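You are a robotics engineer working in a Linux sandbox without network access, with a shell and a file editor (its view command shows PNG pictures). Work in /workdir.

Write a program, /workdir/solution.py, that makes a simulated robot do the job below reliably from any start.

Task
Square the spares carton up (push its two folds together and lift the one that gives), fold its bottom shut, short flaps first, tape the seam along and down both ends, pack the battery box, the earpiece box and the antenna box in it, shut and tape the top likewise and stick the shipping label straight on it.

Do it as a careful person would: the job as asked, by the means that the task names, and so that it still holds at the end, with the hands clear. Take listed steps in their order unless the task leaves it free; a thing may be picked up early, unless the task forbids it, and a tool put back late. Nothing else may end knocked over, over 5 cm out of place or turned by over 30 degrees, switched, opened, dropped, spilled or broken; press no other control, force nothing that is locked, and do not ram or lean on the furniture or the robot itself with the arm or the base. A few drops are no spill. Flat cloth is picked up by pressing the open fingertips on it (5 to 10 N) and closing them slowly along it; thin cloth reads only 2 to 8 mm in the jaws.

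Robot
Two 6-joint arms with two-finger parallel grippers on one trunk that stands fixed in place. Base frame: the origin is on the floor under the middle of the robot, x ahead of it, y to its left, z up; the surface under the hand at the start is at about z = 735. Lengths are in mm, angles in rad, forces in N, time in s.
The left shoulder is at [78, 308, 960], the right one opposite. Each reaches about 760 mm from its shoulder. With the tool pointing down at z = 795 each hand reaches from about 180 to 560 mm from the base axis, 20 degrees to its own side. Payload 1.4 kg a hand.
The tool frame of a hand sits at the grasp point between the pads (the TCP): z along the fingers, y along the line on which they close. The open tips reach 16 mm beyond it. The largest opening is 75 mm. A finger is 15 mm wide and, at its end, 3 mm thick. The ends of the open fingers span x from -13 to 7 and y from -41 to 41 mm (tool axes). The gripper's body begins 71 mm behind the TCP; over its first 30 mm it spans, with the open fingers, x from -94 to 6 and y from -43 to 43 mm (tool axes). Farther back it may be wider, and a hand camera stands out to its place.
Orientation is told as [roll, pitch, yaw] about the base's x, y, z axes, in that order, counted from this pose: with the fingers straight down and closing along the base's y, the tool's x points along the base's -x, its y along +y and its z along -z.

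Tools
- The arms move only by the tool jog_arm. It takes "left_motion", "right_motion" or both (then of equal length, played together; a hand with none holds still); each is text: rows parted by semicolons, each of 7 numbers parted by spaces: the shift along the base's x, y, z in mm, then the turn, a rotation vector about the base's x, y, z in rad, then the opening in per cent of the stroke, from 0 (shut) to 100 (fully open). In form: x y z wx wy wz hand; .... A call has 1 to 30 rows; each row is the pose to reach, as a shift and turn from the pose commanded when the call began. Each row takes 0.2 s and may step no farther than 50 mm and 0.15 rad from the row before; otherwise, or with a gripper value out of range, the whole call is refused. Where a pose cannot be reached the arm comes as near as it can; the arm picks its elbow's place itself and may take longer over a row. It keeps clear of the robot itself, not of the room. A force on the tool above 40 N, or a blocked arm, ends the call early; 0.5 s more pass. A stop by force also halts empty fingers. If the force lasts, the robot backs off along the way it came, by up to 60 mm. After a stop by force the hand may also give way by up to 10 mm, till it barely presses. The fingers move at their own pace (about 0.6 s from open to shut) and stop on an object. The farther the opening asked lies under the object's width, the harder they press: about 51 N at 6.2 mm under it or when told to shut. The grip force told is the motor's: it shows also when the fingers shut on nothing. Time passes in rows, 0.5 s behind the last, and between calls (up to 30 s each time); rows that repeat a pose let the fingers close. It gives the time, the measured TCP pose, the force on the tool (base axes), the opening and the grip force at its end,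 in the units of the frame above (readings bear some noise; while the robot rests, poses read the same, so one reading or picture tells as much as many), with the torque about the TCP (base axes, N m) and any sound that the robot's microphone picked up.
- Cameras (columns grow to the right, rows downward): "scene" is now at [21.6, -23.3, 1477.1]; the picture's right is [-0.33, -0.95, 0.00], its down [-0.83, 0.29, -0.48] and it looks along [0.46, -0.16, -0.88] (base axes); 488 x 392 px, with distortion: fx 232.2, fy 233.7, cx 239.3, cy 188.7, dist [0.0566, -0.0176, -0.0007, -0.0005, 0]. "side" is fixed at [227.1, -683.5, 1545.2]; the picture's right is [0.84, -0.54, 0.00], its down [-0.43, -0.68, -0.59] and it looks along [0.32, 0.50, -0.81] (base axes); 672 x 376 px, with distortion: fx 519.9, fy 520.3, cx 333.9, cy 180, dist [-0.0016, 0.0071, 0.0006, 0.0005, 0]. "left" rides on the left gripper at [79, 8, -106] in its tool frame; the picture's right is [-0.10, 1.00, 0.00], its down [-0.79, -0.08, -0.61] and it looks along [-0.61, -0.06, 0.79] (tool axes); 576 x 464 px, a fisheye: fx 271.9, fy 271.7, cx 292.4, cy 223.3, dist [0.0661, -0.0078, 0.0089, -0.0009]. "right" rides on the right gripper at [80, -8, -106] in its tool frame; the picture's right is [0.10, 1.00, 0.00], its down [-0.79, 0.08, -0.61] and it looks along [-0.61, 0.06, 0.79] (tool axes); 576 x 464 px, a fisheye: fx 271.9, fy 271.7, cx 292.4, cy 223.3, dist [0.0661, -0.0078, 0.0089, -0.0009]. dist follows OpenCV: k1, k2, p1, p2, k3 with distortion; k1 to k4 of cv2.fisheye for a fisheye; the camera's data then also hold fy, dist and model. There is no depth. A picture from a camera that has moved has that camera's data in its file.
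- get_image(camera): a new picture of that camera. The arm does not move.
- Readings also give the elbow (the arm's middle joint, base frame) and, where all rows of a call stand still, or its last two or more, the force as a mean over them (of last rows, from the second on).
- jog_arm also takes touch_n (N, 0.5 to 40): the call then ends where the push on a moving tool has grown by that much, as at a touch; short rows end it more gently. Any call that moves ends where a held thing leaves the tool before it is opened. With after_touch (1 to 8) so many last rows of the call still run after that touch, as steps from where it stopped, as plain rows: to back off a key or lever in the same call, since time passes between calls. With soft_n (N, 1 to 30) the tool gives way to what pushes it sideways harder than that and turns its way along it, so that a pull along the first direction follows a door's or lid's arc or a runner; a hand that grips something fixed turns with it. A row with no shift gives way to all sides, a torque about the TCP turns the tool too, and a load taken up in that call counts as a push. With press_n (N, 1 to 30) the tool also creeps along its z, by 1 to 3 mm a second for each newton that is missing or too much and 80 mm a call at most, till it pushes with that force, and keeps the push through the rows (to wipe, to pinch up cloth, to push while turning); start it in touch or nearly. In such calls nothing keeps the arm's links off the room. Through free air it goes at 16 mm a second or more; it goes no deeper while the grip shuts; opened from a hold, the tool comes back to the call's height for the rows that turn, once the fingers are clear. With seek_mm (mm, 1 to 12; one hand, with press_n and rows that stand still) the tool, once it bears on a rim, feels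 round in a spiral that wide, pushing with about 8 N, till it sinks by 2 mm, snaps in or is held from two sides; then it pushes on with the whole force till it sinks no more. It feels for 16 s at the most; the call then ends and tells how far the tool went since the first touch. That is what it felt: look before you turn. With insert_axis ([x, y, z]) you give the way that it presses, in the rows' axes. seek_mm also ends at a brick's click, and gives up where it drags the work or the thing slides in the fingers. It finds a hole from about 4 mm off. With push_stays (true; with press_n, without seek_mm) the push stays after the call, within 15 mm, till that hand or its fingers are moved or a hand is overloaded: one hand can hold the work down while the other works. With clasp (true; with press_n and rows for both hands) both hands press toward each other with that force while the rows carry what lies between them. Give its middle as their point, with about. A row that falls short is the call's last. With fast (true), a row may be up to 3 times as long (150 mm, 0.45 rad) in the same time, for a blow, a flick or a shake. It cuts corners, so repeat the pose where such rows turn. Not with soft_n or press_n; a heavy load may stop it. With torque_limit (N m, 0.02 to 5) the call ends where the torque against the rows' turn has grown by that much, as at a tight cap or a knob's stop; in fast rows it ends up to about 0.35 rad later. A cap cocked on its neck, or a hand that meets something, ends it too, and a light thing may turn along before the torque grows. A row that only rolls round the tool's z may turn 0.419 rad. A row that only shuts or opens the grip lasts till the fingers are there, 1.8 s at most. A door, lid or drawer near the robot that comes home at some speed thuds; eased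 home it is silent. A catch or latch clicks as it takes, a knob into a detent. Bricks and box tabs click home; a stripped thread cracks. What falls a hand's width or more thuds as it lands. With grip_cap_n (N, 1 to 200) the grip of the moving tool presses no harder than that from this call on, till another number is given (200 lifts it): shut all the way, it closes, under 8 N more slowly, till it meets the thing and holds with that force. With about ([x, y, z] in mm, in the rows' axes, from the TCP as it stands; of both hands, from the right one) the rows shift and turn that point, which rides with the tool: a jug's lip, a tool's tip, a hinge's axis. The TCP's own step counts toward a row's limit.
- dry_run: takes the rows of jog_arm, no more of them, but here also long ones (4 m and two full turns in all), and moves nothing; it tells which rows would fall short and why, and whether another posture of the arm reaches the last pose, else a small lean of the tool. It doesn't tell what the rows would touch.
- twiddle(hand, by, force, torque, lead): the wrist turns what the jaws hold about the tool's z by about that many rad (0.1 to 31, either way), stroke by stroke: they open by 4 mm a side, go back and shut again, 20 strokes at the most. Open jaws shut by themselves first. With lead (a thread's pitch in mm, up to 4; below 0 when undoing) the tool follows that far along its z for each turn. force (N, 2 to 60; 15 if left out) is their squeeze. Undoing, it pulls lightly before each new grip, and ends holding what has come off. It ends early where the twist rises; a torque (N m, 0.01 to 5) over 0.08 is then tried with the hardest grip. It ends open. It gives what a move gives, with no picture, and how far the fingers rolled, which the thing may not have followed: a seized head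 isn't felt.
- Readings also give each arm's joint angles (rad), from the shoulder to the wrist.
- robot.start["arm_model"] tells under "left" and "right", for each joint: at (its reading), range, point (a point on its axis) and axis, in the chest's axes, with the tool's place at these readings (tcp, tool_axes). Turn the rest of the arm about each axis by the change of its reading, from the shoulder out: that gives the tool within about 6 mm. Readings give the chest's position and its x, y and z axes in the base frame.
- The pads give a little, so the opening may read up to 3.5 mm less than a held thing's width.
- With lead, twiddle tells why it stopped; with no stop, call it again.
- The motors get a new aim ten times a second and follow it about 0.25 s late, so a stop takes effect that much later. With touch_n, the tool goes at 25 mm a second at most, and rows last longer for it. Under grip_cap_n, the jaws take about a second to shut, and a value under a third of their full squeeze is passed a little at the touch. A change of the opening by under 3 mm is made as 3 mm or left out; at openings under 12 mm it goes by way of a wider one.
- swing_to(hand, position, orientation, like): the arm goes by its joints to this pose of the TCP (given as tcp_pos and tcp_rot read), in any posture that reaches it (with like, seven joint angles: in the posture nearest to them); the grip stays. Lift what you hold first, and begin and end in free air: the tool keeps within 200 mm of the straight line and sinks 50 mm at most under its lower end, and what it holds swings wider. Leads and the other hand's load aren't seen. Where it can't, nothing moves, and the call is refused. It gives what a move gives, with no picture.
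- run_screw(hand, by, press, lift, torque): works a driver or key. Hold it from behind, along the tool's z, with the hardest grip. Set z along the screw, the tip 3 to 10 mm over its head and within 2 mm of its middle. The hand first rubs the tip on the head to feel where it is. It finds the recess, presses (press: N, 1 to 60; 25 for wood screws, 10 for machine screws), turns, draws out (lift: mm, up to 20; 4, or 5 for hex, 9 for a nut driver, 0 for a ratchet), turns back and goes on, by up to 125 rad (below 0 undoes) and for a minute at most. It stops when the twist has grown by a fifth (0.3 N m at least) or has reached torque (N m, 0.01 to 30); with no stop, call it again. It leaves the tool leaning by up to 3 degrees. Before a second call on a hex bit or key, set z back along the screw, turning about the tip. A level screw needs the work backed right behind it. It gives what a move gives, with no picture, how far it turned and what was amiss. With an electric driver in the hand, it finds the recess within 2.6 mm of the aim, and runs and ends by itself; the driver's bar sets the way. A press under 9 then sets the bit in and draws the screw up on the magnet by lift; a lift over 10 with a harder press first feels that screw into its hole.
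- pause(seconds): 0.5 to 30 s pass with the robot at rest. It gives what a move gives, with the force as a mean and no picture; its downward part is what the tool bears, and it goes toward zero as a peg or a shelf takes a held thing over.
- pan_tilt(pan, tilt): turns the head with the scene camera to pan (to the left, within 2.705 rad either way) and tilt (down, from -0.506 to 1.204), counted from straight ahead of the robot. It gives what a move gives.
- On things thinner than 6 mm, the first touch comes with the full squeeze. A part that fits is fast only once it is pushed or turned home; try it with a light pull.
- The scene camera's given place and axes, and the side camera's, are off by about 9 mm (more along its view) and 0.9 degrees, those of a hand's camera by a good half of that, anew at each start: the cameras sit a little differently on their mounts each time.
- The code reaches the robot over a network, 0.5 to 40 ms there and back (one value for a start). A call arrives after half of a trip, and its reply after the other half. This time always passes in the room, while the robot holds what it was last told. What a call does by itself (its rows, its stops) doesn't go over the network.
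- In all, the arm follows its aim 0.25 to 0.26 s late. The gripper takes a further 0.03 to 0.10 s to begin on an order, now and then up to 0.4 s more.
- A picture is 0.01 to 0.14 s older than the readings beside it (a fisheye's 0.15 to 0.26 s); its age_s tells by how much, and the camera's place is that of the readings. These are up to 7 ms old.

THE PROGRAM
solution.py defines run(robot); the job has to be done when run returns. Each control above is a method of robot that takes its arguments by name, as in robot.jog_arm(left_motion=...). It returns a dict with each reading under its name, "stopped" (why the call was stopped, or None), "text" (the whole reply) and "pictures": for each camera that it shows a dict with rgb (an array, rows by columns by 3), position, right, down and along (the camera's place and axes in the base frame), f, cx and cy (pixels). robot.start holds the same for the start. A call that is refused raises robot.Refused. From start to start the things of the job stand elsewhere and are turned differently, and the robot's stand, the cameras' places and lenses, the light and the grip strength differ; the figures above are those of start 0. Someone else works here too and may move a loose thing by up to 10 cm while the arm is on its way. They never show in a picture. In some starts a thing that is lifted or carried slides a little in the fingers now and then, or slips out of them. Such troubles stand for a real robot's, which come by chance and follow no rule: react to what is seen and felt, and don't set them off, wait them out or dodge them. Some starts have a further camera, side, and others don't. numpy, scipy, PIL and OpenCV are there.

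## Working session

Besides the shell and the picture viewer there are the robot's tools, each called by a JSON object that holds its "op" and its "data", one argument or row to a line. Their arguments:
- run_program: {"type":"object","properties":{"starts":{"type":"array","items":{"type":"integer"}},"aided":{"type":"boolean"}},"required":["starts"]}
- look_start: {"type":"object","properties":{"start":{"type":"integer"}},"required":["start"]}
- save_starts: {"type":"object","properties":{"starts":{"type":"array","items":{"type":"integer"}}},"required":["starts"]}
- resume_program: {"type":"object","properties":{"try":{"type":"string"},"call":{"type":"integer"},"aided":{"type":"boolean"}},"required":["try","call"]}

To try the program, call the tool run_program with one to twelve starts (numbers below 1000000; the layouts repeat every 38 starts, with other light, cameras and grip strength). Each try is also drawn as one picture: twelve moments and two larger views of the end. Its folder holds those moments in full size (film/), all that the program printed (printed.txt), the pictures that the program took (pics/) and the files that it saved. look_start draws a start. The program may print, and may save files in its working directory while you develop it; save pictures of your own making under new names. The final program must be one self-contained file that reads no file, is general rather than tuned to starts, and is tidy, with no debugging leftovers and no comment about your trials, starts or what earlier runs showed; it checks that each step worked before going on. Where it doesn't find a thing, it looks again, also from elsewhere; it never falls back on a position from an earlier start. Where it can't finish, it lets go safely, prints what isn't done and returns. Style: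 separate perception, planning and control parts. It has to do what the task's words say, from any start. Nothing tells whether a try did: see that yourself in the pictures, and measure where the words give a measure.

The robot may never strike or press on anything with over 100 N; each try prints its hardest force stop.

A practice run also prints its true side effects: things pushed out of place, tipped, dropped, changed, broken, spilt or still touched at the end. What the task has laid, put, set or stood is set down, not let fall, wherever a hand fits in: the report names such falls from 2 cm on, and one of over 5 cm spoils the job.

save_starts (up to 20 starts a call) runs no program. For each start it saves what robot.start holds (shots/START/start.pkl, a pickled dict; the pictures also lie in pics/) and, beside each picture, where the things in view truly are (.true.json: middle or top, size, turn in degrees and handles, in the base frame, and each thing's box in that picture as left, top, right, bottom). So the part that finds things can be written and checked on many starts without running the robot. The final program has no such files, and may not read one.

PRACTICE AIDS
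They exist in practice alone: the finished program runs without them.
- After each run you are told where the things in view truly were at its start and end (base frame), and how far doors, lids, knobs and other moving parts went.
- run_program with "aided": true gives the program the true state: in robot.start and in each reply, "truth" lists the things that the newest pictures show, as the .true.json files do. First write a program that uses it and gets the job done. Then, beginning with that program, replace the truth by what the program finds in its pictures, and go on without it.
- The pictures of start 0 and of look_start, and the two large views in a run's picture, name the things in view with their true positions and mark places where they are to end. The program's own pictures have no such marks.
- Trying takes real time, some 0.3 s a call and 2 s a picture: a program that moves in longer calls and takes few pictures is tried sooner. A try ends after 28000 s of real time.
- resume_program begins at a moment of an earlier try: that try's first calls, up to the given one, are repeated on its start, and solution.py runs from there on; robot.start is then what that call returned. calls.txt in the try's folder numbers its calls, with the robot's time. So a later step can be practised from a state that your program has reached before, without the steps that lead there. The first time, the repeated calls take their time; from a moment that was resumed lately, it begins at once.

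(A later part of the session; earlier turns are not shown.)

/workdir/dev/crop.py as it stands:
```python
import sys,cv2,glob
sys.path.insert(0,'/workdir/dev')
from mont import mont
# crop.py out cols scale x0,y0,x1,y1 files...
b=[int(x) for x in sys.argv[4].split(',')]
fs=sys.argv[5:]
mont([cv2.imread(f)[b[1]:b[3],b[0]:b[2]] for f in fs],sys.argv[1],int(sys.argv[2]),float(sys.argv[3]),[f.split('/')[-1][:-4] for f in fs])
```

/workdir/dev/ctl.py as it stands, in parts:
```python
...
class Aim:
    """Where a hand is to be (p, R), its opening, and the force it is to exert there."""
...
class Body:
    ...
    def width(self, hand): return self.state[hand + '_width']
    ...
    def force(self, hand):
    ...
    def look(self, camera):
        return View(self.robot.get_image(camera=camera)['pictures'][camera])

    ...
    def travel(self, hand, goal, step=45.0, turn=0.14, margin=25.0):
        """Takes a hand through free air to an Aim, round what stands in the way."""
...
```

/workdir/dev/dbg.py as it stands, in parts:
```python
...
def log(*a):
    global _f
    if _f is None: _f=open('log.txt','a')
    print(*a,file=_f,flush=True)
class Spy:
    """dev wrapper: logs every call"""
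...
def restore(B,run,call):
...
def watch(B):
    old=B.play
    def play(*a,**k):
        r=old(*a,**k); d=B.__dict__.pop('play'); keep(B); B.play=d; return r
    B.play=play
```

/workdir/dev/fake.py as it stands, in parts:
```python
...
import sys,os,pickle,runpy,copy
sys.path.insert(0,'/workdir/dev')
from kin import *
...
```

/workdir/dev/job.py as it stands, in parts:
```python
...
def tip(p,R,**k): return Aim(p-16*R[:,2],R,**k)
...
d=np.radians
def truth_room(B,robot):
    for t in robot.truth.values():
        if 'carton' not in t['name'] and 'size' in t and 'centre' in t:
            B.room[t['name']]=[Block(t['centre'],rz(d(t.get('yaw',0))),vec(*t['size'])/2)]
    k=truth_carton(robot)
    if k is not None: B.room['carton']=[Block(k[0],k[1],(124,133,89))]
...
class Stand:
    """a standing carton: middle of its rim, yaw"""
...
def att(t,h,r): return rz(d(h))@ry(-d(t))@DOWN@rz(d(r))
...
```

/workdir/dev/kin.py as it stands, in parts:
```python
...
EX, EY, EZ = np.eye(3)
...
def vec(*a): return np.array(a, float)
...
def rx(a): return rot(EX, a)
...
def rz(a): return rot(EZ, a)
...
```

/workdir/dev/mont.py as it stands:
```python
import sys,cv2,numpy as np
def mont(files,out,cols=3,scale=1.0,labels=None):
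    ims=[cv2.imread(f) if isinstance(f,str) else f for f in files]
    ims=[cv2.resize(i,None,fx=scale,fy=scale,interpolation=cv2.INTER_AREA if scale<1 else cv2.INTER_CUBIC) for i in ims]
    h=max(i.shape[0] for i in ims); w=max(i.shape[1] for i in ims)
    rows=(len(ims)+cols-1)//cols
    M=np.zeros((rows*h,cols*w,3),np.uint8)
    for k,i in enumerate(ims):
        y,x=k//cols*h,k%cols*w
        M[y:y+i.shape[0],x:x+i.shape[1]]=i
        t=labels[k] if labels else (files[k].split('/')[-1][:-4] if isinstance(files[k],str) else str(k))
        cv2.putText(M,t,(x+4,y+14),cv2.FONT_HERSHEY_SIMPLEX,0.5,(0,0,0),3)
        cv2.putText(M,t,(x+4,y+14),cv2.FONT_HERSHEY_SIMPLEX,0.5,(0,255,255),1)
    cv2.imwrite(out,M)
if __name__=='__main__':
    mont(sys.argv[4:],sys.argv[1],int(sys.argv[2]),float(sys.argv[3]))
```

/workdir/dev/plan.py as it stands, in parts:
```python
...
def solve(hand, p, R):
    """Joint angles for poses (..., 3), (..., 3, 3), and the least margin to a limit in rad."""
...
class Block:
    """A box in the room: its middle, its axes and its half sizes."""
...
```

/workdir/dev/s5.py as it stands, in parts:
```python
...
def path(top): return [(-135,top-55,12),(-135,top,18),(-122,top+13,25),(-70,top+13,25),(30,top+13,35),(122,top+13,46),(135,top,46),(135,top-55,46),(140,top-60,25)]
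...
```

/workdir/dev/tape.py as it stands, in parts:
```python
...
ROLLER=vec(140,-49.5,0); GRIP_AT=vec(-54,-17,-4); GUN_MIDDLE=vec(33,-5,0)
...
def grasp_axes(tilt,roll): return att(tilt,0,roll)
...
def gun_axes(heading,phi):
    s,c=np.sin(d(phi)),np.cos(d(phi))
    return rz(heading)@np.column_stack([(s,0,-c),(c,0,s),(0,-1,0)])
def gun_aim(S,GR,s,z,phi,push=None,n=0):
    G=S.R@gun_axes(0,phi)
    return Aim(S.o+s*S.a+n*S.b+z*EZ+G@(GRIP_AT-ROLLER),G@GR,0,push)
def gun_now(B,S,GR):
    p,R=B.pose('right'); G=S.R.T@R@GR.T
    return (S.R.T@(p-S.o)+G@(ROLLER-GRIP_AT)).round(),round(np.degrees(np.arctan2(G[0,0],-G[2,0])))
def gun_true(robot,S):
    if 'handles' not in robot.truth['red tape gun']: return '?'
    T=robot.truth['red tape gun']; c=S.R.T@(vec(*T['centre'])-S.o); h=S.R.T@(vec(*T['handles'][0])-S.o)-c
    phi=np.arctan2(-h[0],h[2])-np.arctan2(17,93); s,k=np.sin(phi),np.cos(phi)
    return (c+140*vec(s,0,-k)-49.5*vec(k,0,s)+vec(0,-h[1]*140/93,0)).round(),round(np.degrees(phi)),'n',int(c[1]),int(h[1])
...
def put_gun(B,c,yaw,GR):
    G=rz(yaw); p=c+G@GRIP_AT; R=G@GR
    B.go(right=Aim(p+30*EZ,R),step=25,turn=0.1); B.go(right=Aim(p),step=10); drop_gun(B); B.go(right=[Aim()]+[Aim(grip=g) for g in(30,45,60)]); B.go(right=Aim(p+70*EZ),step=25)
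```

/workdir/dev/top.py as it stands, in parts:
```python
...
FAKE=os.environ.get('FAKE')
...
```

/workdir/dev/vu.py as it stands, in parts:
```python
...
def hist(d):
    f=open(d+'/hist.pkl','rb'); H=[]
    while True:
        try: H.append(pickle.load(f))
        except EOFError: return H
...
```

```bash
cd /workdir; cat > solution.py <<'E'
import sys,os
sys.path.insert(0,'/workdir/dev')
from top import *
def run(robot):
    robot=Spy(robot); B=Body(robot); restore(B,'070',487); watch(B)
    S=Stand(485,-151,836,d(-44)); GR=grasp_axes(18,180); hold2=(-30,att(72,-88,0))
    def at(*w,step=8,**k):
        B.go(right=gun_aim(S,GR,*w,**k),step=step,turn=0.05)
        if not FAKE: B.look('scene'); log('   ',w,gun_now(B,S,GR),gun_true(robot,S),S.R.T@B.force('right'),B.state.get('heard'))
    P=lambda s,z:s*S.a+z*EZ
    at(152,-58,14); at(139,-52,14,push=P(-2.5,0),step=3); at(139,-42,14,push=P(-7.5,0),step=3); at(139,-25,14); at(139,0,18); at(125,12,18,push=P(-6,.5))
    at(105,26,28,push=P(-2.5,-4)); at(90,24,32,push=P(-2,-8)); at(50,24,35,push=P(-2,-8))
    B.go(left=Aim(B.aim['left'].p-20*S.a,push=NONE)); B.go(left=Aim(B.aim['left'].p+25*EZ-60*S.a+30*S.b))
    s,R=hold2; T=S.o+s*S.a+66*S.b+10*EZ
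    B.travel('left',tip(T+60*EZ+90*S.b-40*S.a,R,grip=0))
    at(-30,24,38,push=P(-1.5,-8.5)); at(-85,24,42,push=P(-1.5,-9))
    B.go(left=[tip(T+40*EZ+30*S.b,R),tip(T,R),tip(T,R,push=-18*EZ)],step=25)
    for s in(-105,-115,-122,-129,-136,-143): at(s,24,42,push=P(-1,-9.5),step=4)
    at(-155,-12,43,push=P(0,-2)); at(-155,-14,43,push=P(6.5,-2)); at(-155,-30,44,push=P(6.5,-1.5));  at(-155,-50,44,push=P(6.5,-1.5))
    for phi in(40,37,34,31,28):
        at(-155,-50,phi,push=P(6.5,-1.5))
        if 'snap' in str(B.state.get('heard')): break
    at(-155,-50,phi,push=NONE); at(-180,-40,35,push=NONE); at(-180,50,35,push=NONE)
    B.go(left=Aim(push=NONE)); B.go(left=Aim(B.aim['left'].p+30*EZ+40*S.b))
    B.travel('left',Aim(vec(330,330,950),att(20,0,0)))
    B.room['carton']=[Block(S.o-50*EZ,S.R,(124,89,55))];c2=vec(444,-484,764); y2=d(43)
    G=rz(y2); B.travel('right',Aim(c2+G@GRIP_AT+80*EZ,G@GR)); put_gun(B,c2,y2,GR)
    B.travel('right',Aim(vec(330,-480,950),att(20,0,0)))
    B.look('scene'); B.look('side')
E
python3 dev/fake.py 070 487 2>&1 | tail -5
```

```text
fake ok
```

{"op": "resume_program", "data": {
  "try": "070_start14",
  "call": 487,
  "aided": true
}}

```text
start 14: the program ran to its end; ended at 746 s after 68 calls; force stops 0; side effects: none; picture: runs/071_start14/film.png
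truly, at the start (base frame, mm): spares carton middle [450.0, -95.0, 737.0], turned -90.0 degrees; battery box middle [361.0, 78.0, 749.0], turned -26.0 degrees; spares carton inside top [405.0, -95.0, 823.0], turned -90.0 degrees; earpiece box middle [301.0, 179.0, 751.0], turned 46.0 degrees; antenna box middle [401.0, 253.0, 748.0], turned -83.0 degrees; shipping label middle [600.0, 150.0, 810.0], turned -90.0 degrees; spares carton front bottom flap middle [356.0, -95.0, 737.0], turned to 0.0 degrees (shut 90.0, open 0.0); spares carton left bottom flap middle [360.0, -60.0, 744.0], turned to 0.0 degrees (shut 90.0, open 0.0); spares carton back bottom flap middle [356.0, -265.0, 747.0], turned to 0.0 degrees (shut 90.0, open 0.0); spares carton left wall middle [450.0, -60.0, 744.0], turned to 2.0 degrees (shut 90.0, open 0.0); spares carton right bottom flap middle [360.0, -300.0, 740.0], turned to -0.0 degrees (shut 90.0, open 0.0); spares carton back wall middle [450.0, -265.0, 747.0], turned to 178.0 degrees (shut 90.0, open 0.0); spares carton right wall middle [450.0, -300.0, 740.0], turned to 2.0 degrees (shut 90.0, open 0.0); label feeder middle [626.0, 150.0, 772.0], turned -90.0 degrees; spares carton left top flap middle [540.0, -60.0, 744.0], turned to 0.0 degrees (shut 90.0, open 0.0); spares carton front top flap middle [544.0, -95.0, 737.0], turned to 0.0 degrees (shut 90.0, open 0.0)
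truly, at the end (base frame, mm): spares carton middle [545.0, -88.0, 787.0], turned -44.0 degrees; shipping label middle [600.0, 150.0, 810.0], turned -90.0 degrees; red tape gun middle [439.0, -478.0, 764.0], turned 45.0 degrees; spares carton back wall middle [426.0, -214.0, 787.0], turned to 90.4 degrees (shut 90.0, open 0.0); spares carton back top flap middle [455.0, -183.0, 838.0], turned to 90.2 degrees (shut 90.0, open 0.0); spares carton right top flap middle [542.0, -206.0, 834.0], turned to 90.0 degrees (shut 90.0, open 0.0); spares carton right wall middle [573.0, -235.0, 787.0], turned to 89.6 degrees (shut 90.0, open 0.0); label feeder middle [626.0, 150.0, 772.0], turned -90.0 degrees; spares carton left top flap middle [428.0, -97.0, 834.0], turned to 90.0 degrees (shut 90.0, open 0.0); spares carton front top flap middle [515.0, -119.0, 838.0], turned to 90.3 degrees (shut 90.0, open 0.0); spares carton left wall middle [397.0, -67.0, 787.0], turned to 89.6 degrees (shut 90.0, open 0.0)
truly, parts that move: spares carton front bottom flap turns from 90 (shut) to 0 (open) degrees: 0 at the start, 0 to 0 on the way, 0 at the end; spares carton left bottom flap turns from 90 (shut) to 0 (open) degrees: 0 at the start, 0 to 0 on the way, 0 at the end; spares carton back bottom flap turns from 90 (shut) to 0 (open) degrees: 0 at the start, 0 to 0 on the way, 0 at the end; spares carton left wall turns from 90 (shut) to 0 (open) degrees: 2 at the start, 2 to 90.4 on the way, 89.6 at the end; spares carton right bottom flap turns from 90 (shut) to 0 (open) degrees: -0 at the start, -0 to 89.7 on the way, 89.7 at the end; spares carton back wall turns from 90 (shut) to 0 (open) degrees: 178 at the start, 89.6 to 178 on the way, 90.4 at the end; spares carton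 right wall turns from 90 (shut) to 0 (open) degrees: 2 at the start, 2 to 90.4 on the way, 89.6 at the end; spares carton left top flap turns from 90 (shut) to 0 (open) degrees: 0 at the start, 0 to 90.1 on the way, 90 at the end
```

```bash
cd /workdir; grep "'n'" runs/071*/log.txt | sed "s/array(//g; s/  */ /g; s/\.,/,/g"| cut -c1-150;  python3 dev/crop.py v/a.png 2 3 240,110,440,290 $(ls runs/071*/pics/*side.png | tail -1); python3 dev/crop.py v/b.png 1 3 130,70,340,250 $(ls runs/071*/pics/*scene.png | tail -1); python3 -c "
import cv2,numpy as np
a=cv2.imread('v/a.png')[:540,:600]; b=cv2.imread('v/b.png')[:540]; cv2.imwrite('v/a.png',np.hstack([a,b]))"; tail -1 runs/071*/calls.txt
```

```text
 (152, -58, 14) ([161, 8, -51.]), 16) ([161, -3, -56.]), 15, 'n', 4, 4) [-0.4 -1.1 0.4] None
 (139, -52, 14) ([132, 6, -49.]), 13) ([137, -4, -53.]), 14, 'n', 3, 4) [-1.7 -0.6 -0.3] None
 (139, -42, 14) ([127, 6, -40.]), 13) ([135, -4, -44.]), 13, 'n', 3, 4) [-6.5 -0.6 -0.3] rip, snap, rip
 (139, -25, 14) ([128, 5, -25.]), 13) ([135, -4, -28.]), 13, 'n', 3, 4) [-6.7 -1. 0.1] rip
 (139, 0, 18) ([128, 8, 1.]), 17) ([135, -2, -2.]), 18, 'n', 4, 4) [-6.6 -1.7 0.4] rip
 (125, 12, 18) ([68, 20, 21.]), 11) ([72, 17, 17.]), 11, 'n', 16, 0) [-1.2 -0.9 -2.9] rip
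 (105, 26, 28) ([71, 13, 21.]), 23) ([75, 5, 18.]), 24, 'n', 8, 2) [ 0.2 -1.3 -4.4] rip
 (90, 24, 32) ([67, 7, 18.]), 29) ([74, -1, 18.]), 30, 'n', 4, 3) [ 0. 0.1 -9. ] None
 (50, 24, 35) ([35, 3, 18.]), 33) ([43, -5, 18.]), 35, 'n', 2, 4) [-0.7 0. -8.4] rip
 (-30, 24, 38) ([-41, 2, 16.]), 36) ([-28, -8, 17.]), 39, 'n', 1, 6) [-1. -0.8 -7.2] rip, rip
 (-85, 24, 42) ([-97, -1, 14.]), 40) ([-81, -10, 18.]), 44, 'n', 0, 6) [-0.4 0. -7.9] rip
 (-105, 24, 42) ([-112, -4, 13.]), 41) ([-96, -12, 18.]), 45, 'n', -1, 7) [-0.8 -0.4 -7.8] None
 (-115, 24, 42) ([-121, -6, 12.]), 41) ([-104, -14, 17.]), 45, 'n', -2, 7) [-0.5 0.1 -8.1] None
 (-122, 24, 42) ([-127, -6, 12.]), 41) ([-109, -14, 18.]), 46, 'n', -2, 7) [-0.9 -0.2 -7.8] None
 (-129, 24, 42) ([-134, -6, 12.]), 41) ([-116, -14, 18.]), 46, 'n', -2, 7) [-1. -0.4 -7.4] None
 (-136, 24, 42) ([-158, -30, -25.]), 38) ([-140, -31, -23.]), 43, 'n', -13, 11) [ 0.9 1.4 -3.8] None
 (-143, 24, 42) ([-168, -32, -31.]), 37) ([-152, -30, -28.]), 42, 'n', -14, 10) [ 0.3 0.1 -1.4] None
 (-155, -12, 43) ([-160, 0, -16.]), 42) ([-145, -8, -12.]), 46, 'n', 0, 5) [ 0.2 -0.2 -1.1] None
 (-155, -14, 43) ([-144, -9, -16.]), 45) ([-135, -14, -12.]), 49, 'n', -2, 7) [ 5.7 0.4 -1.6] None
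 (-155, -30, 44) ([-144, -5, -27.]), 45) ([-136, -12, -23.]), 49, 'n', 0, 7) [ 5.4 -0.2 -0.9] None
 (-155, -50, 44) ([-145, -6, -47.]), 45) ([-135, -12, -42.]), 49, 'n', -1, 7) [ 6. 0.5 -1.7] None
 (-155, -50, 40) ([-145, -4, -48.]), 42) ([-136, -12, -44.]), 46, 'n', 0, 7) [ 5.2 -0.4 -1.5] None
 (-155, -50, 37) ([-145, -3, -47.]), 39) ([-135, -11, -44.]), 43, 'n', 0, 6) [ 4.9 -0.8 -1.2] snap
 (-155, -50, 37) ([-157, 6, -45.]), 37) ([-144, -6, -45.]), 40, 'n', 2, 5) [-0.2 -0.6 -0.5] None
 (-180, -40, 35) ([-180, 7, -35.]), 35) ([-165, -6, -34.]), 39, 'n', 3, 6) [-0.9 -1.6 0.2] None
 (-180, 50, 35) ([-180, 8, 56.]), 35) ([-165, -5, 57.]), 39, 'n', 3, 5) [-0.9 -1.7 0.2] None
555 746.3 s get_image
```

View /workdir/v/a.png

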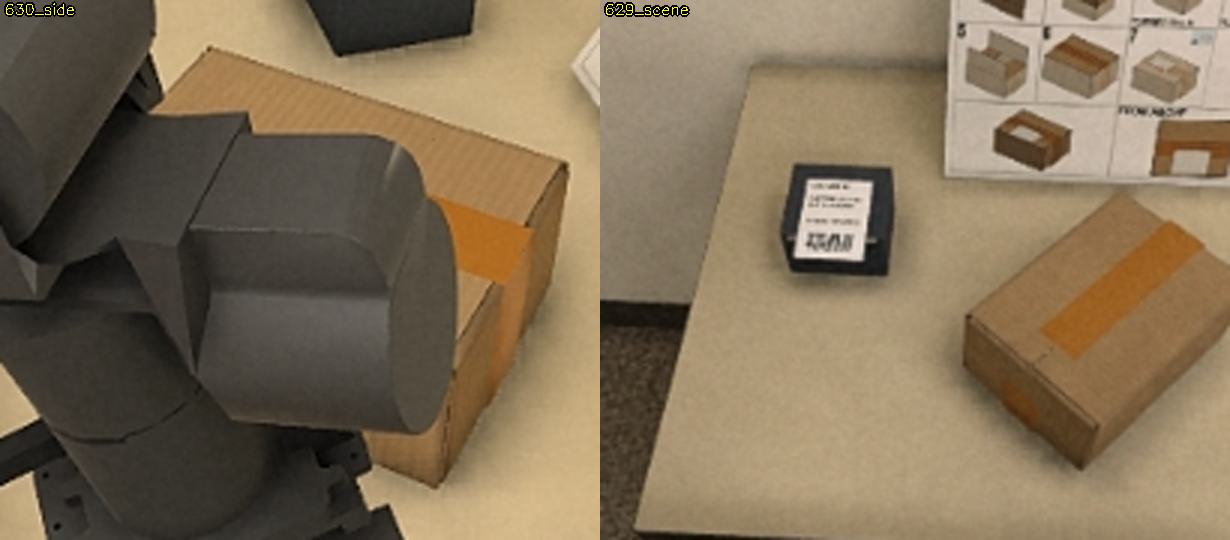

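```bash
cd /workdir; python3 - <<'E'
import sys; sys.path.insert(0,'/workdir/dev')
from vu import *
for run in('046_start14','047_start14','049_start14','050_start14','051_start14','070_start14','071_start14'):
    H=hist('runs/'+run); out=[]; heard=None
    for n,name,kw,r in H:
        if name=='jog_arm': heard=r.get('heard') if 'right_motion' in kw else 'x'
        elif kw.get('camera')=='scene' and heard!='x':
            g=[t for t in r['truth'] if t['name']=='red tape gun']
            if g and g[0]['centre'][2]>830: out.append('%d:%s/%s%s'%(n,g[0]['tilt'],g[0]['yaw'],'['+heard+']' if heard else '')); G=g[0]
    print(run,*out)
print(G)
E
python3 dev/crop.py v/a.png 3 2 120,30,400,260 $(ls runs/071*/pics/*scene.png | sed -n '1p;4p;9p;11p;15p;21p')
```

```text
046_start14 204:1/44.0 208:88/-51.0 210:88/-52.0 212:87/-53.0[rip] 214:87/-50.0[rip] 217:85/-53.0 219:83/-58.0 221:82/-59.0 223:80/-62.0
047_start14 214:87/-50.0 216:90/-37.0[rip] 218:89/-41.0 220:88/-43.0 223:88/-43.0[rip] 225:88/-44.0 227:87/-45.0[rip]
049_start14 227:87/-45.0 234:87/-45.0[rip, rip] 236:87/-45.0[rip] 241:88/-47.0[rip] 243:88/-51.0 246:88/-50.0 248:86/-48.0 250:86/-50.0 252:87/-49.0
050_start14 239:86/-45.0[rip] 241:86/-45.0 244:85/-46.0 246:88/-45.0 248:86/-51.0 250:88/-51.0
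051_start14 245:86/-45.0 247:86/-45.0 249:86/-45.0[rip] 251:86/-45.0 253:87/-45.0[rip] 257:87/-45.0 259:87/-45.0[snap] 261:87/-45.0 263:88/-44.0
070_start14 488:87/-55.0 490:87/-56.0[rip] 492:86/-58.0[snap, rip] 494:87/-54.0[rip] 496:88/-47.0[rip] 498:87/-49.0[rip] 500:86/-49.0 502:86/-51.0[rip] 507:85/-51.0[rip, rip] 509:85/-50.0[rip, rip] 512:84/-50.0 514:83/-51.0 516:84/-51.0 518:85/-50.0 520:85/-51.0 522:86/-50.0[snap, rip] 524:86/-50.0 526:85/-50.0[snap] 528:86/-49.0 530:87/-50.0 532:87/-49.0
071_start14 489:87/-56.0 491:86/-58.0 493:87/-58.0[rip, snap, rip] 495:87/-58.0[rip] 497:87/-53.0[rip] 499:88/-47.0[rip] 501:87/-49.0[rip] 503:86/-50.0 505:86/-51.0[rip] 510:85/-51.0[rip, rip] 512:85/-50.0[rip] 515:84/-51.0 517:84/-51.0 519:84/-51.0 521:84/-51.0 523:78/-57.0 525:78/-57.0 527:85/-49.0 529:85/-51.0 531:85/-50.0 533:85/-50.0 535:86/-51.0 537:85/-51.0[snap] 539:87/-50.0 541:87/-50.0 543:87/-50.0
{'name': 'red tape gun', 'centre': [333.0, 1.0, 1033.0], 'size': [307.0, 125.0, 58.0], 'yaw': -50.0, 'tilt': 87, 'foot_top_z': [872.0, 1193.0], 'handles': [[285.0, 55.0, 1095.0]]}
```

View /workdir/v/a.png

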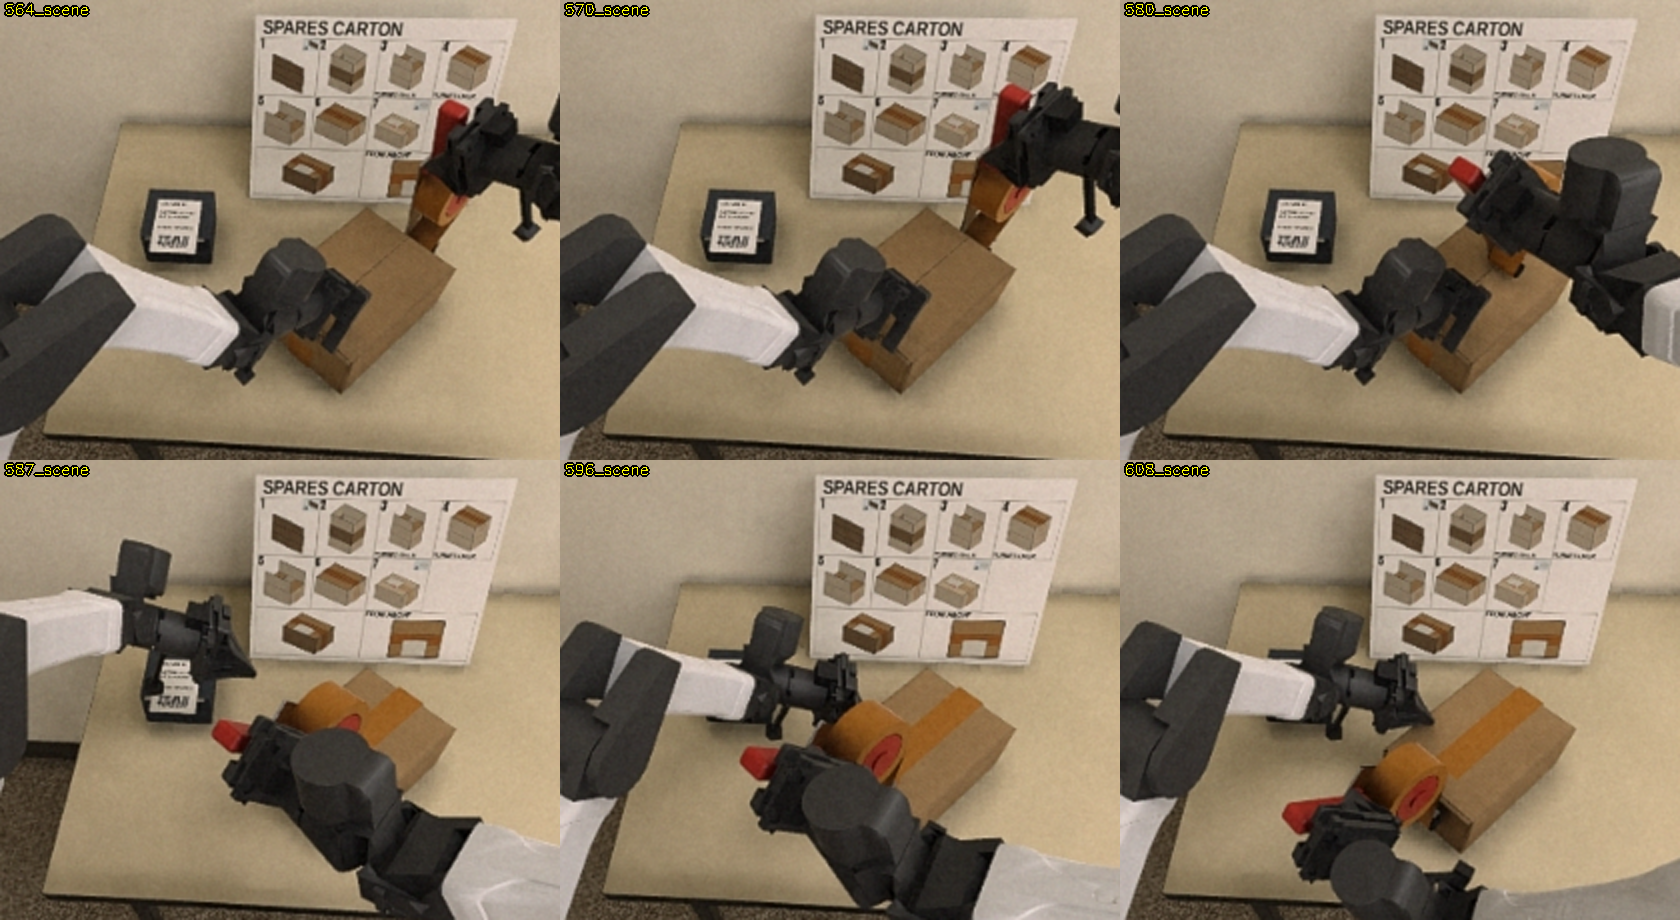

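```bash
cd /workdir; grep -v " pic " runs/071*/log.txt | grep "^#" | sed -n '/^#53[6-9]/,/^#546/p' | cut -c1-40 | paste -sd' '; cat >> dev/tape.py <<'E'
def gun_aim2(S,GR,s,z,phi,push=None,n=0,tau=0,psi=0):
    G=S.R@rz(d(psi))@rx(d(tau))@gun_axes(0,phi)
    return Aim(S.o+s*S.a+n*S.b+z*EZ+G@(GRIP_AT-ROLLER),G@GR,0,push)
def gun_pose(robot,S):
    """true roller place and (phi, tau, psi) in carton axes"""
    from scipy.optimize import least_squares
    T=robot.truth['red tape gun']
    if 'handles' not in T: return '?'
    c=S.R.T@(vec(*T['centre'])-S.o); h=S.R.T@(vec(*T['handles'][0])-vec(*T['centre'])); y0=np.degrees(np.arctan2(S.a[1],S.a[0]))
    Gof=lambda x:rz(d(x[2]))@rx(d(x[1]))@gun_axes(0,x[0])
    def res(x):
        G=Gof(x); return np.r_[(G@vec(-93,-17,0)-h)/.4,(90-abs(x[1])-T['tilt'])/.3,((np.degrees(np.arctan2(G[1,0],G[0,0]))+y0-T['yaw']+180)%360-180)/.3]
    x=min((least_squares(res,(35,t,0)) for t in(-3,3)),key=lambda r:r.cost).x
    return (c+Gof(x)@ROLLER).round().astype(int).tolist(),x.round().astype(int).tolist()
E
cat > solution.py <<'E'
import sys,os
sys.path.insert(0,'/workdir/dev')
from top import *
def run(robot):
    robot=Spy(robot); B=Body(robot); restore(B,'071',542); watch(B)
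    S=Stand(485,-151,836,d(-44)); GR=grasp_axes(18,180)
    def at(*w,step=4,say=True,**k):
        B.go(right=gun_aim2(S,GR,*w,**k),step=step,turn=0.04)
        if not FAKE and say: B.look('scene'); log('>',k.get('tau'),k.get('psi'),*gun_pose(robot,S),(S.R.T@B.force('right')).round().astype(int),B.state.get('heard',''))
    P=lambda s,z:s*S.a+z*EZ
    B.go(left=Aim(push=NONE)); B.go(left=Aim(B.aim['left'].p+30*EZ+40*S.b)); B.travel('left',Aim(vec(330,330,950),att(20,0,0)))
    for n,taus,psis,fs in((-48,(4,4,5,6,7,8,9,10,11,12,13,8,4,4),[3]*14,[8]*14),(55,[4]*14,(3,3,5,7,9,11,13,3,1,-1,-3,-5,-7,3),[8]*14),(3,[4]*14,[3]*14,(1,2,3,4,5,7,10,13,16,20,8,8,8,8))):
        at(110,60,33,push=NONE,n=n,tau=4,psi=3,step=25,say=False); at(100,26,33,push=NONE,n=n,tau=4,psi=3,step=10); log('lane',n)
        for i,(tau,psi,f) in enumerate(zip(taus,psis,fs)):
            at(100-14*i,24,33,push=P(-.5,-f),n=n,tau=tau,psi=psi)
        at(-85,60,33,push=NONE,n=n,tau=4,psi=3,step=10)
    B.look('side')
E
python3 dev/fake.py 071 542 2>&1 | tail -5
```

```text
#536 t717   R [313  20 960] F[-6  6 -5]  #538 t718   R [312  26 965] F[-2 -3 -4]  #540 t720   R [299  38 979] F[ 1  0 -5]  #542 t723   R [ 300   38 1070] F[ 0  0 - #544 t724   L [509 -68 852] F[-2  1 -2]  #545 t725   L [536 -39 875] F[-2 -1 -2]  #546 t728   L [332 329 950] F[ 2 -1  2] 
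fake ok
```

{"op": "resume_program", "data": {
  "try": "071_start14",
  "call": 542,
  "aided": true
}}

```text
start 14: the program ran to its end; ended at 805 s after 103 calls; force stops 0; side effects: ship gun is still touched; picture: runs/072_start14/film.png
truly, at the start (base frame, mm): spares carton middle [450.0, -95.0, 737.0], turned -90.0 degrees; battery box middle [361.0, 78.0, 749.0], turned -26.0 degrees; spares carton inside top [405.0, -95.0, 823.0], turned -90.0 degrees; earpiece box middle [301.0, 179.0, 751.0], turned 46.0 degrees; antenna box middle [401.0, 253.0, 748.0], turned -83.0 degrees; shipping label middle [600.0, 150.0, 810.0], turned -90.0 degrees; spares carton front bottom flap middle [356.0, -95.0, 737.0], turned to 0.0 degrees (shut 90.0, open 0.0); spares carton left bottom flap middle [360.0, -60.0, 744.0], turned to 0.0 degrees (shut 90.0, open 0.0); spares carton back bottom flap middle [356.0, -265.0, 747.0], turned to 0.0 degrees (shut 90.0, open 0.0); spares carton left wall middle [450.0, -60.0, 744.0], turned to 2.0 degrees (shut 90.0, open 0.0); spares carton right bottom flap middle [360.0, -300.0, 740.0], turned to -0.0 degrees (shut 90.0, open 0.0); spares carton back wall middle [450.0, -265.0, 747.0], turned to 178.0 degrees (shut 90.0, open 0.0); spares carton right wall middle [450.0, -300.0, 740.0], turned to 2.0 degrees (shut 90.0, open 0.0); label feeder middle [626.0, 150.0, 772.0], turned -90.0 degrees; spares carton left top flap middle [540.0, -60.0, 744.0], turned to 0.0 degrees (shut 90.0, open 0.0); spares carton front top flap middle [544.0, -95.0, 737.0], turned to 0.0 degrees (shut 90.0, open 0.0)
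truly, at the end (base frame, mm): spares carton middle [545.0, -88.0, 787.0], turned -44.0 degrees; shipping label middle [600.0, 150.0, 810.0], turned -90.0 degrees; red tape gun middle [400.0, -74.0, 1051.0], turned -40.0 degrees; spares carton left top flap middle [428.0, -97.0, 834.0], turned to 90.0 degrees (shut 90.0, open 0.0); spares carton front top flap middle [515.0, -119.0, 838.0], turned to 90.2 degrees (shut 90.0, open 0.0); spares carton back top flap middle [455.0, -183.0, 838.0], turned to 90.3 degrees (shut 90.0, open 0.0); spares carton left wall middle [397.0, -67.0, 787.0], turned to 89.6 degrees (shut 90.0, open 0.0); spares carton right top flap middle [542.0, -206.0, 834.0], turned to 90.0 degrees (shut 90.0, open 0.0); spares carton back wall middle [426.0, -214.0, 787.0], turned to 90.4 degrees (shut 90.0, open 0.0); spares carton left bottom flap middle [428.0, -97.0, 740.0], turned to 89.7 degrees (shut 90.0, open 0.0); label feeder middle [626.0, 150.0, 772.0], turned -90.0 degrees; spares carton right wall middle [573.0, -235.0, 787.0], turned to 89.6 degrees (shut 90.0, open 0.0)
truly, parts that move: spares carton front bottom flap turns from 90 (shut) to 0 (open) degrees: 0 at the start, 0 to 0 on the way, 0 at the end; spares carton left bottom flap turns from 90 (shut) to 0 (open) degrees: 0 at the start, 0 to 89.7 on the way, 89.7 at the end; spares carton back bottom flap turns from 90 (shut) to 0 (open) degrees: 0 at the start, 0 to 0 on the way, 0 at the end; spares carton left wall turns from 90 (shut) to 0 (open) degrees: 2 at the start, 2 to 89.6 on the way, 89.6 at the end; spares carton right bottom flap turns from 90 (shut) to 0 (open) degrees: -0 at the start, -0 to -0 on the way, -0 at the end; spares carton back wall turns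 from 90 (shut) to 0 (open) degrees: 178 at the start, 90.4 to 178 on the way, 90.4 at the end; spares carton right wall turns from 90 (shut) to 0 (open) degrees: 2 at the start, 2 to 89.6 on the way, 89.6 at the end; spares carton left top flap turns from 90 (shut) to 0 (open) degrees: 0 at the start, 0 to 90.3 on the way, 90 at the end
```

```bash
cd /workdir; grep "^>\|^lane" runs/072*/log.txt | sed "s/  */ /g; s/,//g; s/\[ /[/g" | paste -sd' ' | sed 's/lane/\nlane/g; s/ > / | /g';  python3 dev/crop.py v/a.png 2 3 240,110,440,290 $(ls runs/072*/pics/*side.png | tail -1); python3 dev/crop.py v/b.png 1 3 130,70,340,250 $(ls runs/072*/pics/*scene.png | tail -1); python3 -c "
import cv2,numpy as np
a=cv2.imread('v/a.png')[:540,:600]; b=cv2.imread('v/b.png')[:540]; cv2.imwrite('v/a.png',np.hstack([a,b]))"
```

```text
> 4 3 [110 -53 37] [35 0 4] [0 0 -2]  
lane -48 | 4 3 [100 -58 17] [33 0 0] [-1 -1 -7]  | 4 3 [87 -60 18] [33 0 0] [-1 -1 -7]  | 5 3 [77 -63 18] [34 0 1] [-1 0 -7]  | 6 3 [64 -64 18] [34 0 3] [-1 0 -7]  | 7 3 [52 -66 18] [34 0 4] [-1 0 -7]  | 8 3 [39 -67 18] [34 0 5] [-2 -2 -6]  | 9 3 [26 -69 19] [35 0 7] [-2 -1 -6]  | 10 3 [12 -71 19] [35 0 6] [-1 -1 -7]  | 11 3 [0 -73 18] [35 0 7] [-2 -2 -6]  | 12 3 [-12 -74 18] [35 0 8] [-2 -2 -6]  | 13 3 [-26 -76 18] [35 0 9] [-1 0 -7]  | 8 3 [-42 -68 18] [36 0 5] [-2 -3 -6]  | 4 3 [-58 -64 17] [35 -1 1] [-1 -1 -6]  | 4 3 [-70 -67 17] [35 -2 1] [-1 0 -7]  | 4 3 [-73 -55 68] [36 0 3] [0 -1 0]  | 4 3 [113 48 40] [36 0 3] [1 1 -2]  
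lane 55 | 4 3 [100 43 18] [33 1 -1] [0 1 -9]  | 4 3 [92 40 17] [33 -1 1] [-1 -1 -7]  | 4 5 [79 42 18] [34 1 0] [0 0 -8]  | 4 7 [64 42 17] [33 1 2] [-1 0 -8]  | 4 9 [53 39 17] [33 -1 6] [-1 -1 -7]  | 4 11 [38 40 17] [33 -1 9] [-1 0 -7]  | 4 13 [28 40 18] [34 -1 11] [-1 0 -7]  | 4 3 [11 37 18] [35 -1 1] [-1 0 -8]  | 4 1 [-1 36 18] [35 -2 -1] [-1 -1 -7]  | 4 -1 [-17 41 17] [35 2 -7] [-1 0 -7]  | 4 -3 [-29 34 17] [36 -2 -5] [-1 0 -7]  | 4 -5 [-43 33 18] [36 -2 -7] [0 0 -8]  | 4 -7 [-57 33 18] [36 -2 -10] [-1 0 -7]  | 4 3 [-69 36 18] [36 -2 0] [-1 0 -8]  | 4 3 [-73 50 69] [35 0 3] [-1 -2 0]  | 4 3 [109 -3 37] [35 0 3] [1 1 -2]  
lane 3 | 4 3 [99 -7 20] [33 0 1] [0 0 -1]  | 4 3 [88 -6 18] [33 1 0] [-1 -1 -1]  | 4 3 [75 -9 18] [34 -1 2] [-1 -1 -2]  | 4 3 [62 -10 18] [34 -1 1] [0 0 -4]  | 4 3 [47 -9 17] [33 1 -1] [-1 0 -4] rip | 4 3 [38 -12 17] [34 -1 1] [-1 -1 -5] rip | 4 3 [22 -12 17] [34 -1 1] [-1 -1 -9]  | 4 3 [12 -15 18] [35 -1 -1] [-1 0 -12]  | 4 3 [1 -19 17] [35 -2 0] [-1 1 -16]  | 4 3 [-8 -24 18] [36 -3 0] [-2 -1 -18]  | 4 3 [-23 -17 18] [36 -2 0] [-2 -1 -6]  | 4 3 [-39 -16 18] [36 -2 1] [-1 -1 -7]  | 4 3 [-54 -16 18] [36 -2 0] [-1 -1 -7]  | 4 3 [-66 -17 18] [36 -2 0] [-1 -1 -7]  | 4 3 [-73 -1 73] [36 0 4] [0 -1 -1] snap
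```

View /workdir/v/a.png

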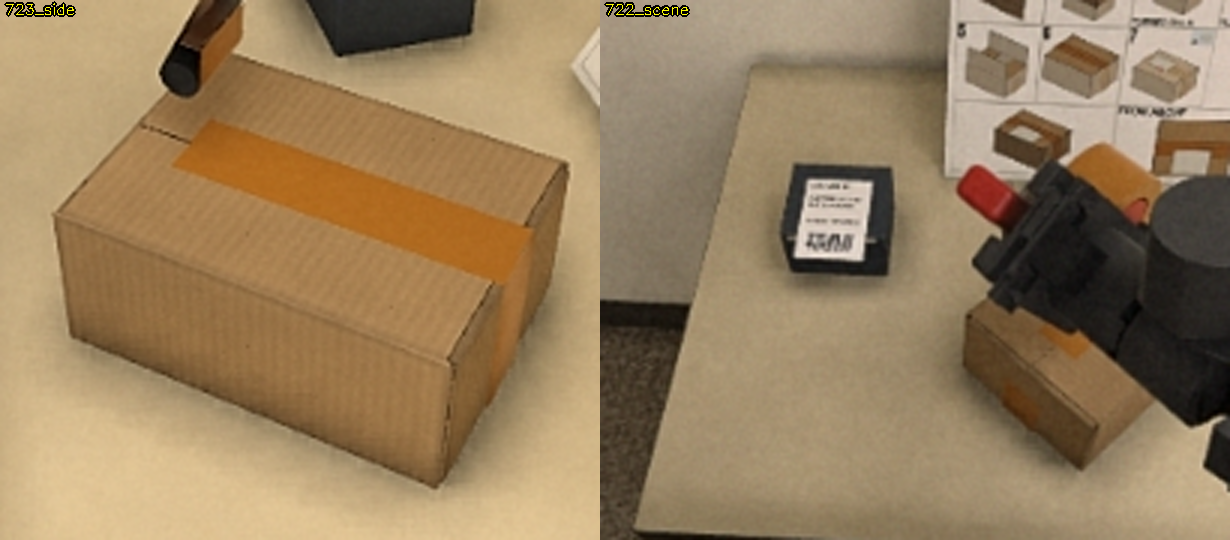

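```bash
cd /workdir
cat > solution.py <<'E'
import sys,os
sys.path.insert(0,'/workdir/dev')
from top import *
def run(robot):
    robot=Spy(robot); B=Body(robot); restore(B,'071',555); watch(B)
    B.look('scene'); truth_room(B,robot); S=Stand(485,-151,836,d(-44)); B.room['carton']=[Block(S.o-50*EZ,S.R,(124,89,55))]
    log(robot.truth.get('shipping label'),robot.truth.get('label feeder'))
    B.travel('right',tip(vec(640,-150,930),att(75,10,0),grip=100)); B.look('right'); B.travel('right',Aim(vec(330,-480,950),att(20,0,0)))
    B.travel('left',tip(vec(500,150,850),att(70,0,0),grip=100)); B.look('left')
    B.travel('left',tip(vec(520,150,815),att(70,0,90),grip=40)); B.look('left'); B.look('side'); B.look('scene')
E
python3 dev/fake.py 071 555 2>&1 | tail -3; python3 - <<'E'
import sys; sys.path.insert(0,'/workdir/dev')
from job import *
for t in(55,65,75,85):
    print(t,[('%.2f'%(solve('left',vec(548,150,810),att(t,0,r))[1]),'%.2f'%(solve('left',vec(475,-85,845),att(t,-44,r))[1])) for r in(90,-90)])
E
```

```text
fake ok
55 [('0.79', '0.53'), ('0.32', '0.56')]
65 [('0.68', '0.52'), ('0.36', '0.54')]
75 [('0.33', '0.46'), ('0.17', '0.47')]
85 [('0.01', '0.16'), ('-0.14', '0.17')]
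```

{"op": "resume_program", "data": {
  "try": "071_start14",
  "call": 555,
  "aided": true
}}

```text
start 14: the program ran to its end; ended at 757 s after 10 calls; force stops 0; side effects: none; picture: runs/073_start14/film.png
truly, at the start (base frame, mm): spares carton middle [450.0, -95.0, 737.0], turned -90.0 degrees; battery box middle [361.0, 78.0, 749.0], turned -26.0 degrees; spares carton inside top [405.0, -95.0, 823.0], turned -90.0 degrees; earpiece box middle [301.0, 179.0, 751.0], turned 46.0 degrees; antenna box middle [401.0, 253.0, 748.0], turned -83.0 degrees; shipping label middle [600.0, 150.0, 810.0], turned -90.0 degrees; spares carton front bottom flap middle [356.0, -95.0, 737.0], turned to 0.0 degrees (shut 90.0, open 0.0); spares carton left bottom flap middle [360.0, -60.0, 744.0], turned to 0.0 degrees (shut 90.0, open 0.0); spares carton back bottom flap middle [356.0, -265.0, 747.0], turned to 0.0 degrees (shut 90.0, open 0.0); spares carton left wall middle [450.0, -60.0, 744.0], turned to 2.0 degrees (shut 90.0, open 0.0); spares carton right bottom flap middle [360.0, -300.0, 740.0], turned to -0.0 degrees (shut 90.0, open 0.0); spares carton back wall middle [450.0, -265.0, 747.0], turned to 178.0 degrees (shut 90.0, open 0.0); spares carton right wall middle [450.0, -300.0, 740.0], turned to 2.0 degrees (shut 90.0, open 0.0); label feeder middle [626.0, 150.0, 772.0], turned -90.0 degrees; spares carton left top flap middle [540.0, -60.0, 744.0], turned to 0.0 degrees (shut 90.0, open 0.0); spares carton front top flap middle [544.0, -95.0, 737.0], turned to 0.0 degrees (shut 90.0, open 0.0)
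truly, at the end (base frame, mm): spares carton middle [545.0, -88.0, 787.0], turned -44.0 degrees; shipping label middle [600.0, 150.0, 810.0], turned -90.0 degrees; label feeder middle [626.0, 150.0, 772.0], turned -90.0 degrees; red tape gun middle [439.0, -478.0, 764.0], turned 45.0 degrees; spares carton left wall middle [397.0, -67.0, 787.0], turned to 89.6 degrees (shut 90.0, open 0.0); spares carton left top flap middle [428.0, -97.0, 834.0], turned to 90.0 degrees (shut 90.0, open 0.0); spares carton front top flap middle [515.0, -119.0, 838.0], turned to 90.3 degrees (shut 90.0, open 0.0); spares carton back wall middle [426.0, -214.0, 787.0], turned to 90.4 degrees (shut 90.0, open 0.0); spares carton back top flap middle [455.0, -183.0, 838.0], turned to 90.2 degrees (shut 90.0, open 0.0); spares carton right top flap middle [542.0, -206.0, 834.0], turned to 90.0 degrees (shut 90.0, open 0.0); spares carton right wall middle [573.0, -235.0, 787.0], turned to 89.6 degrees (shut 90.0, open 0.0)
truly, parts that move: spares carton front bottom flap turns from 90 (shut) to 0 (open) degrees: 0 at the start, 0 to 0 on the way, 0 at the end; spares carton left bottom flap turns from 90 (shut) to 0 (open) degrees: 0 at the start, 0 to 0 on the way, 0 at the end; spares carton back bottom flap turns from 90 (shut) to 0 (open) degrees: 0 at the start, 0 to 0 on the way, 0 at the end; spares carton left wall turns from 90 (shut) to 0 (open) degrees: 2 at the start, 2 to 89.6 on the way, 89.6 at the end; spares carton right bottom flap turns from 90 (shut) to 0 (open) degrees: -0 at the start, -0 to -0 on the way, -0 at the end; spares carton back wall turns from 90 (shut) to 0 (open) degrees: 178 at the start, 90.4 to 178 on the way, 90.4 at the end; spares carton right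 wall turns from 90 (shut) to 0 (open) degrees: 2 at the start, 2 to 89.6 on the way, 89.6 at the end; spares carton left top flap turns from 90 (shut) to 0 (open) degrees: 0 at the start, 0 to 90 on the way, 90 at the end
```

```bash
cd /workdir; grep -v " pic " runs/073*/log.txt | cut -c1-330; ls runs/073*/pics/*.png; python3 dev/mont.py v/a.png 2 1 $(ls runs/073*/pics/*right.png runs/073*/pics/*left.png runs/073*/pics/*side.png | sort | tail -4)
```

```text
restore err 0.2999999999999545
{'name': 'shipping label', 'centre': [600.0, 150.0, 810.0], 'size': [76.0, 114.0, 0.0], 'yaw': -90.0, 'tilt': 0, 'foot_top_z': [809.0, 811.0]} {'name': 'label feeder', 'centre': [626.0, 150.0, 772.0], 'size': [120.0, 118.0, 75.0], 'yaw': -90.0, 'tilt': 0, 'foot_top_z': [735.0, 810.0]}
#557 t749   R [ 625 -154  933] F[-4 -2  1] w75.0  
#559 t752   R [ 331 -479  950] F[-1  0  0] w75.0  
#560 t754   L [488 150 856] F[ 3 -2 -2] w75.0  
#562 t757   L [505 151 821] F[-1  1  3] w30.4  
runs/073_start14/pics/635_side.png
runs/073_start14/pics/636_scene.png
runs/073_start14/pics/638_right.png
runs/073_start14/pics/641_left.png
runs/073_start14/pics/643_left.png
runs/073_start14/pics/644_side.png
runs/073_start14/pics/645_scene.png
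```

View /workdir/v/a.png

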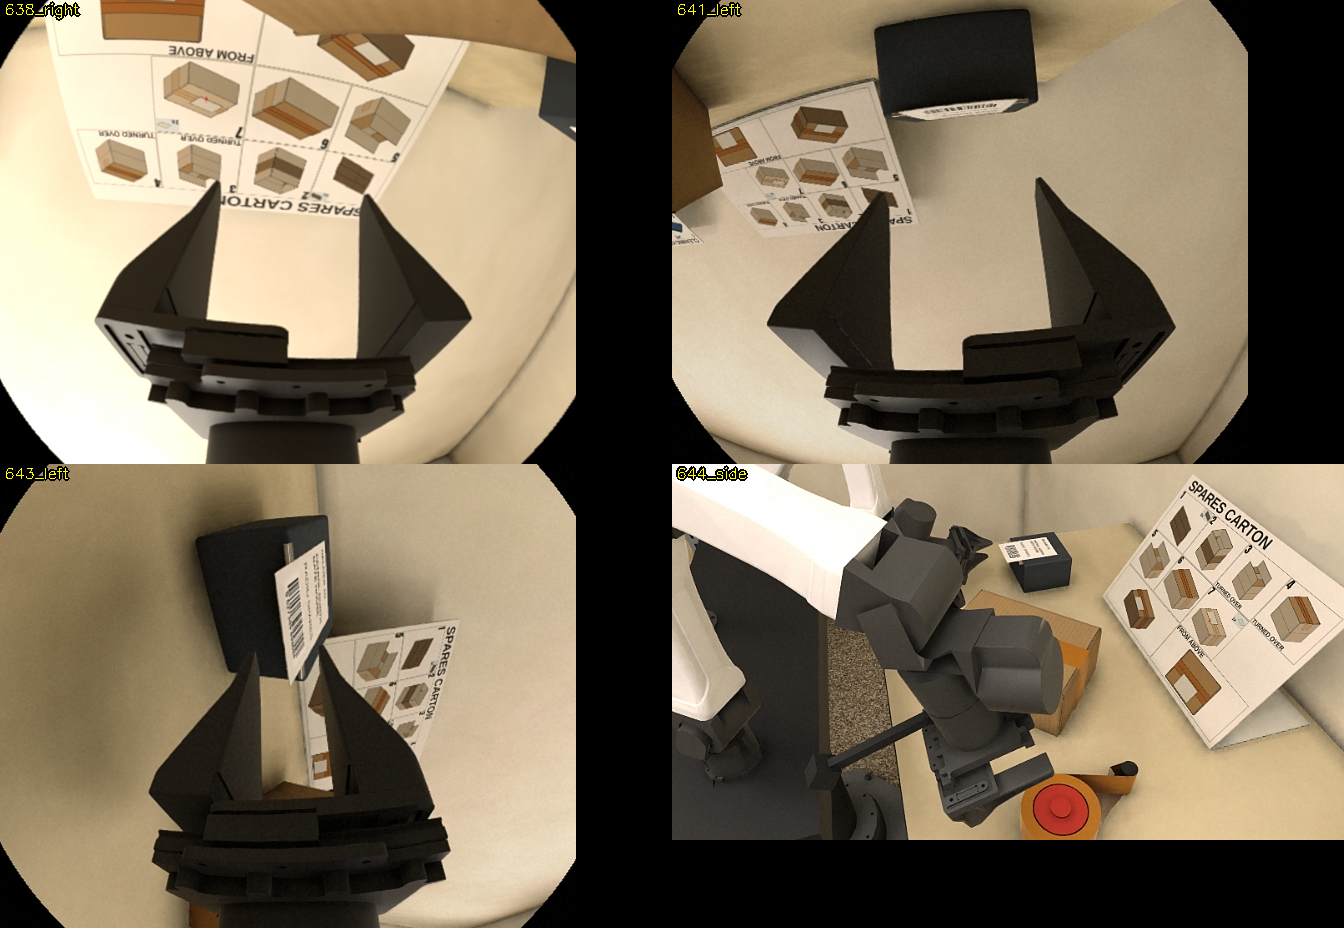

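```bash
cd /workdir; python3 - <<'E'
import cv2,numpy as np
im=cv2.imread('runs/073_start14/pics/644_side.png')
src=np.float32([(1193-672,476-464),(1344-672+18,612-464),(1210-672,748-464),(1103-672,597-464)])
M=cv2.getPerspectiveTransform(src,np.float32([(0,0),(840,0),(840,660),(0,660)]))
cv2.imwrite('v/a.png',cv2.warpPerspective(im,M,(840,660),flags=cv2.INTER_CUBIC)[280:])
E
cat > dev/label.py <<'E'
from top import *
def lab(robot,B,tag,cam='scene'):
    B.look(cam); t=robot.truth['shipping label']; log('>',tag,t['centre'],t['size'],t['yaw'],t['tilt'],t['foot_top_z'],B.force('left'),'w%.1f'%B.width('left'),B.state.get('heard',''))
E
cat > solution.py <<'E'
import sys,os
sys.path.insert(0,'/workdir/dev')
from label import *
def run(robot):
    robot=Spy(robot); B=Body(robot); restore(B,'073',562); watch(B)
    S=Stand(485,-151,836,d(-44))
    R=att(70,0,90)
    B.go(left=tip(vec(545,150,806),R,grip=30),step=8); lab(robot,B,'at','left')
    B.go(left=tip(vec(560,150,806),R),step=8); lab(robot,B,'in','left')
    B.go(left=[Aim(grip=g) for g in(15,8,0,0,0)]); lab(robot,B,'shut','left'); B.look('side')
    for dx,dz in((-15,3),(-40,8),(-70,15),(-100,30),(-100,100)):
        B.go(left=tip(vec(560+dx,150,806+dz),att(70+dx/10,0,90)),step=8); lab(robot,B,(dx,dz),'left')
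    B.look('side')
E
python3 dev/fake.py 073 562 2>&1 | tail -3
```

```text
fake ok
```

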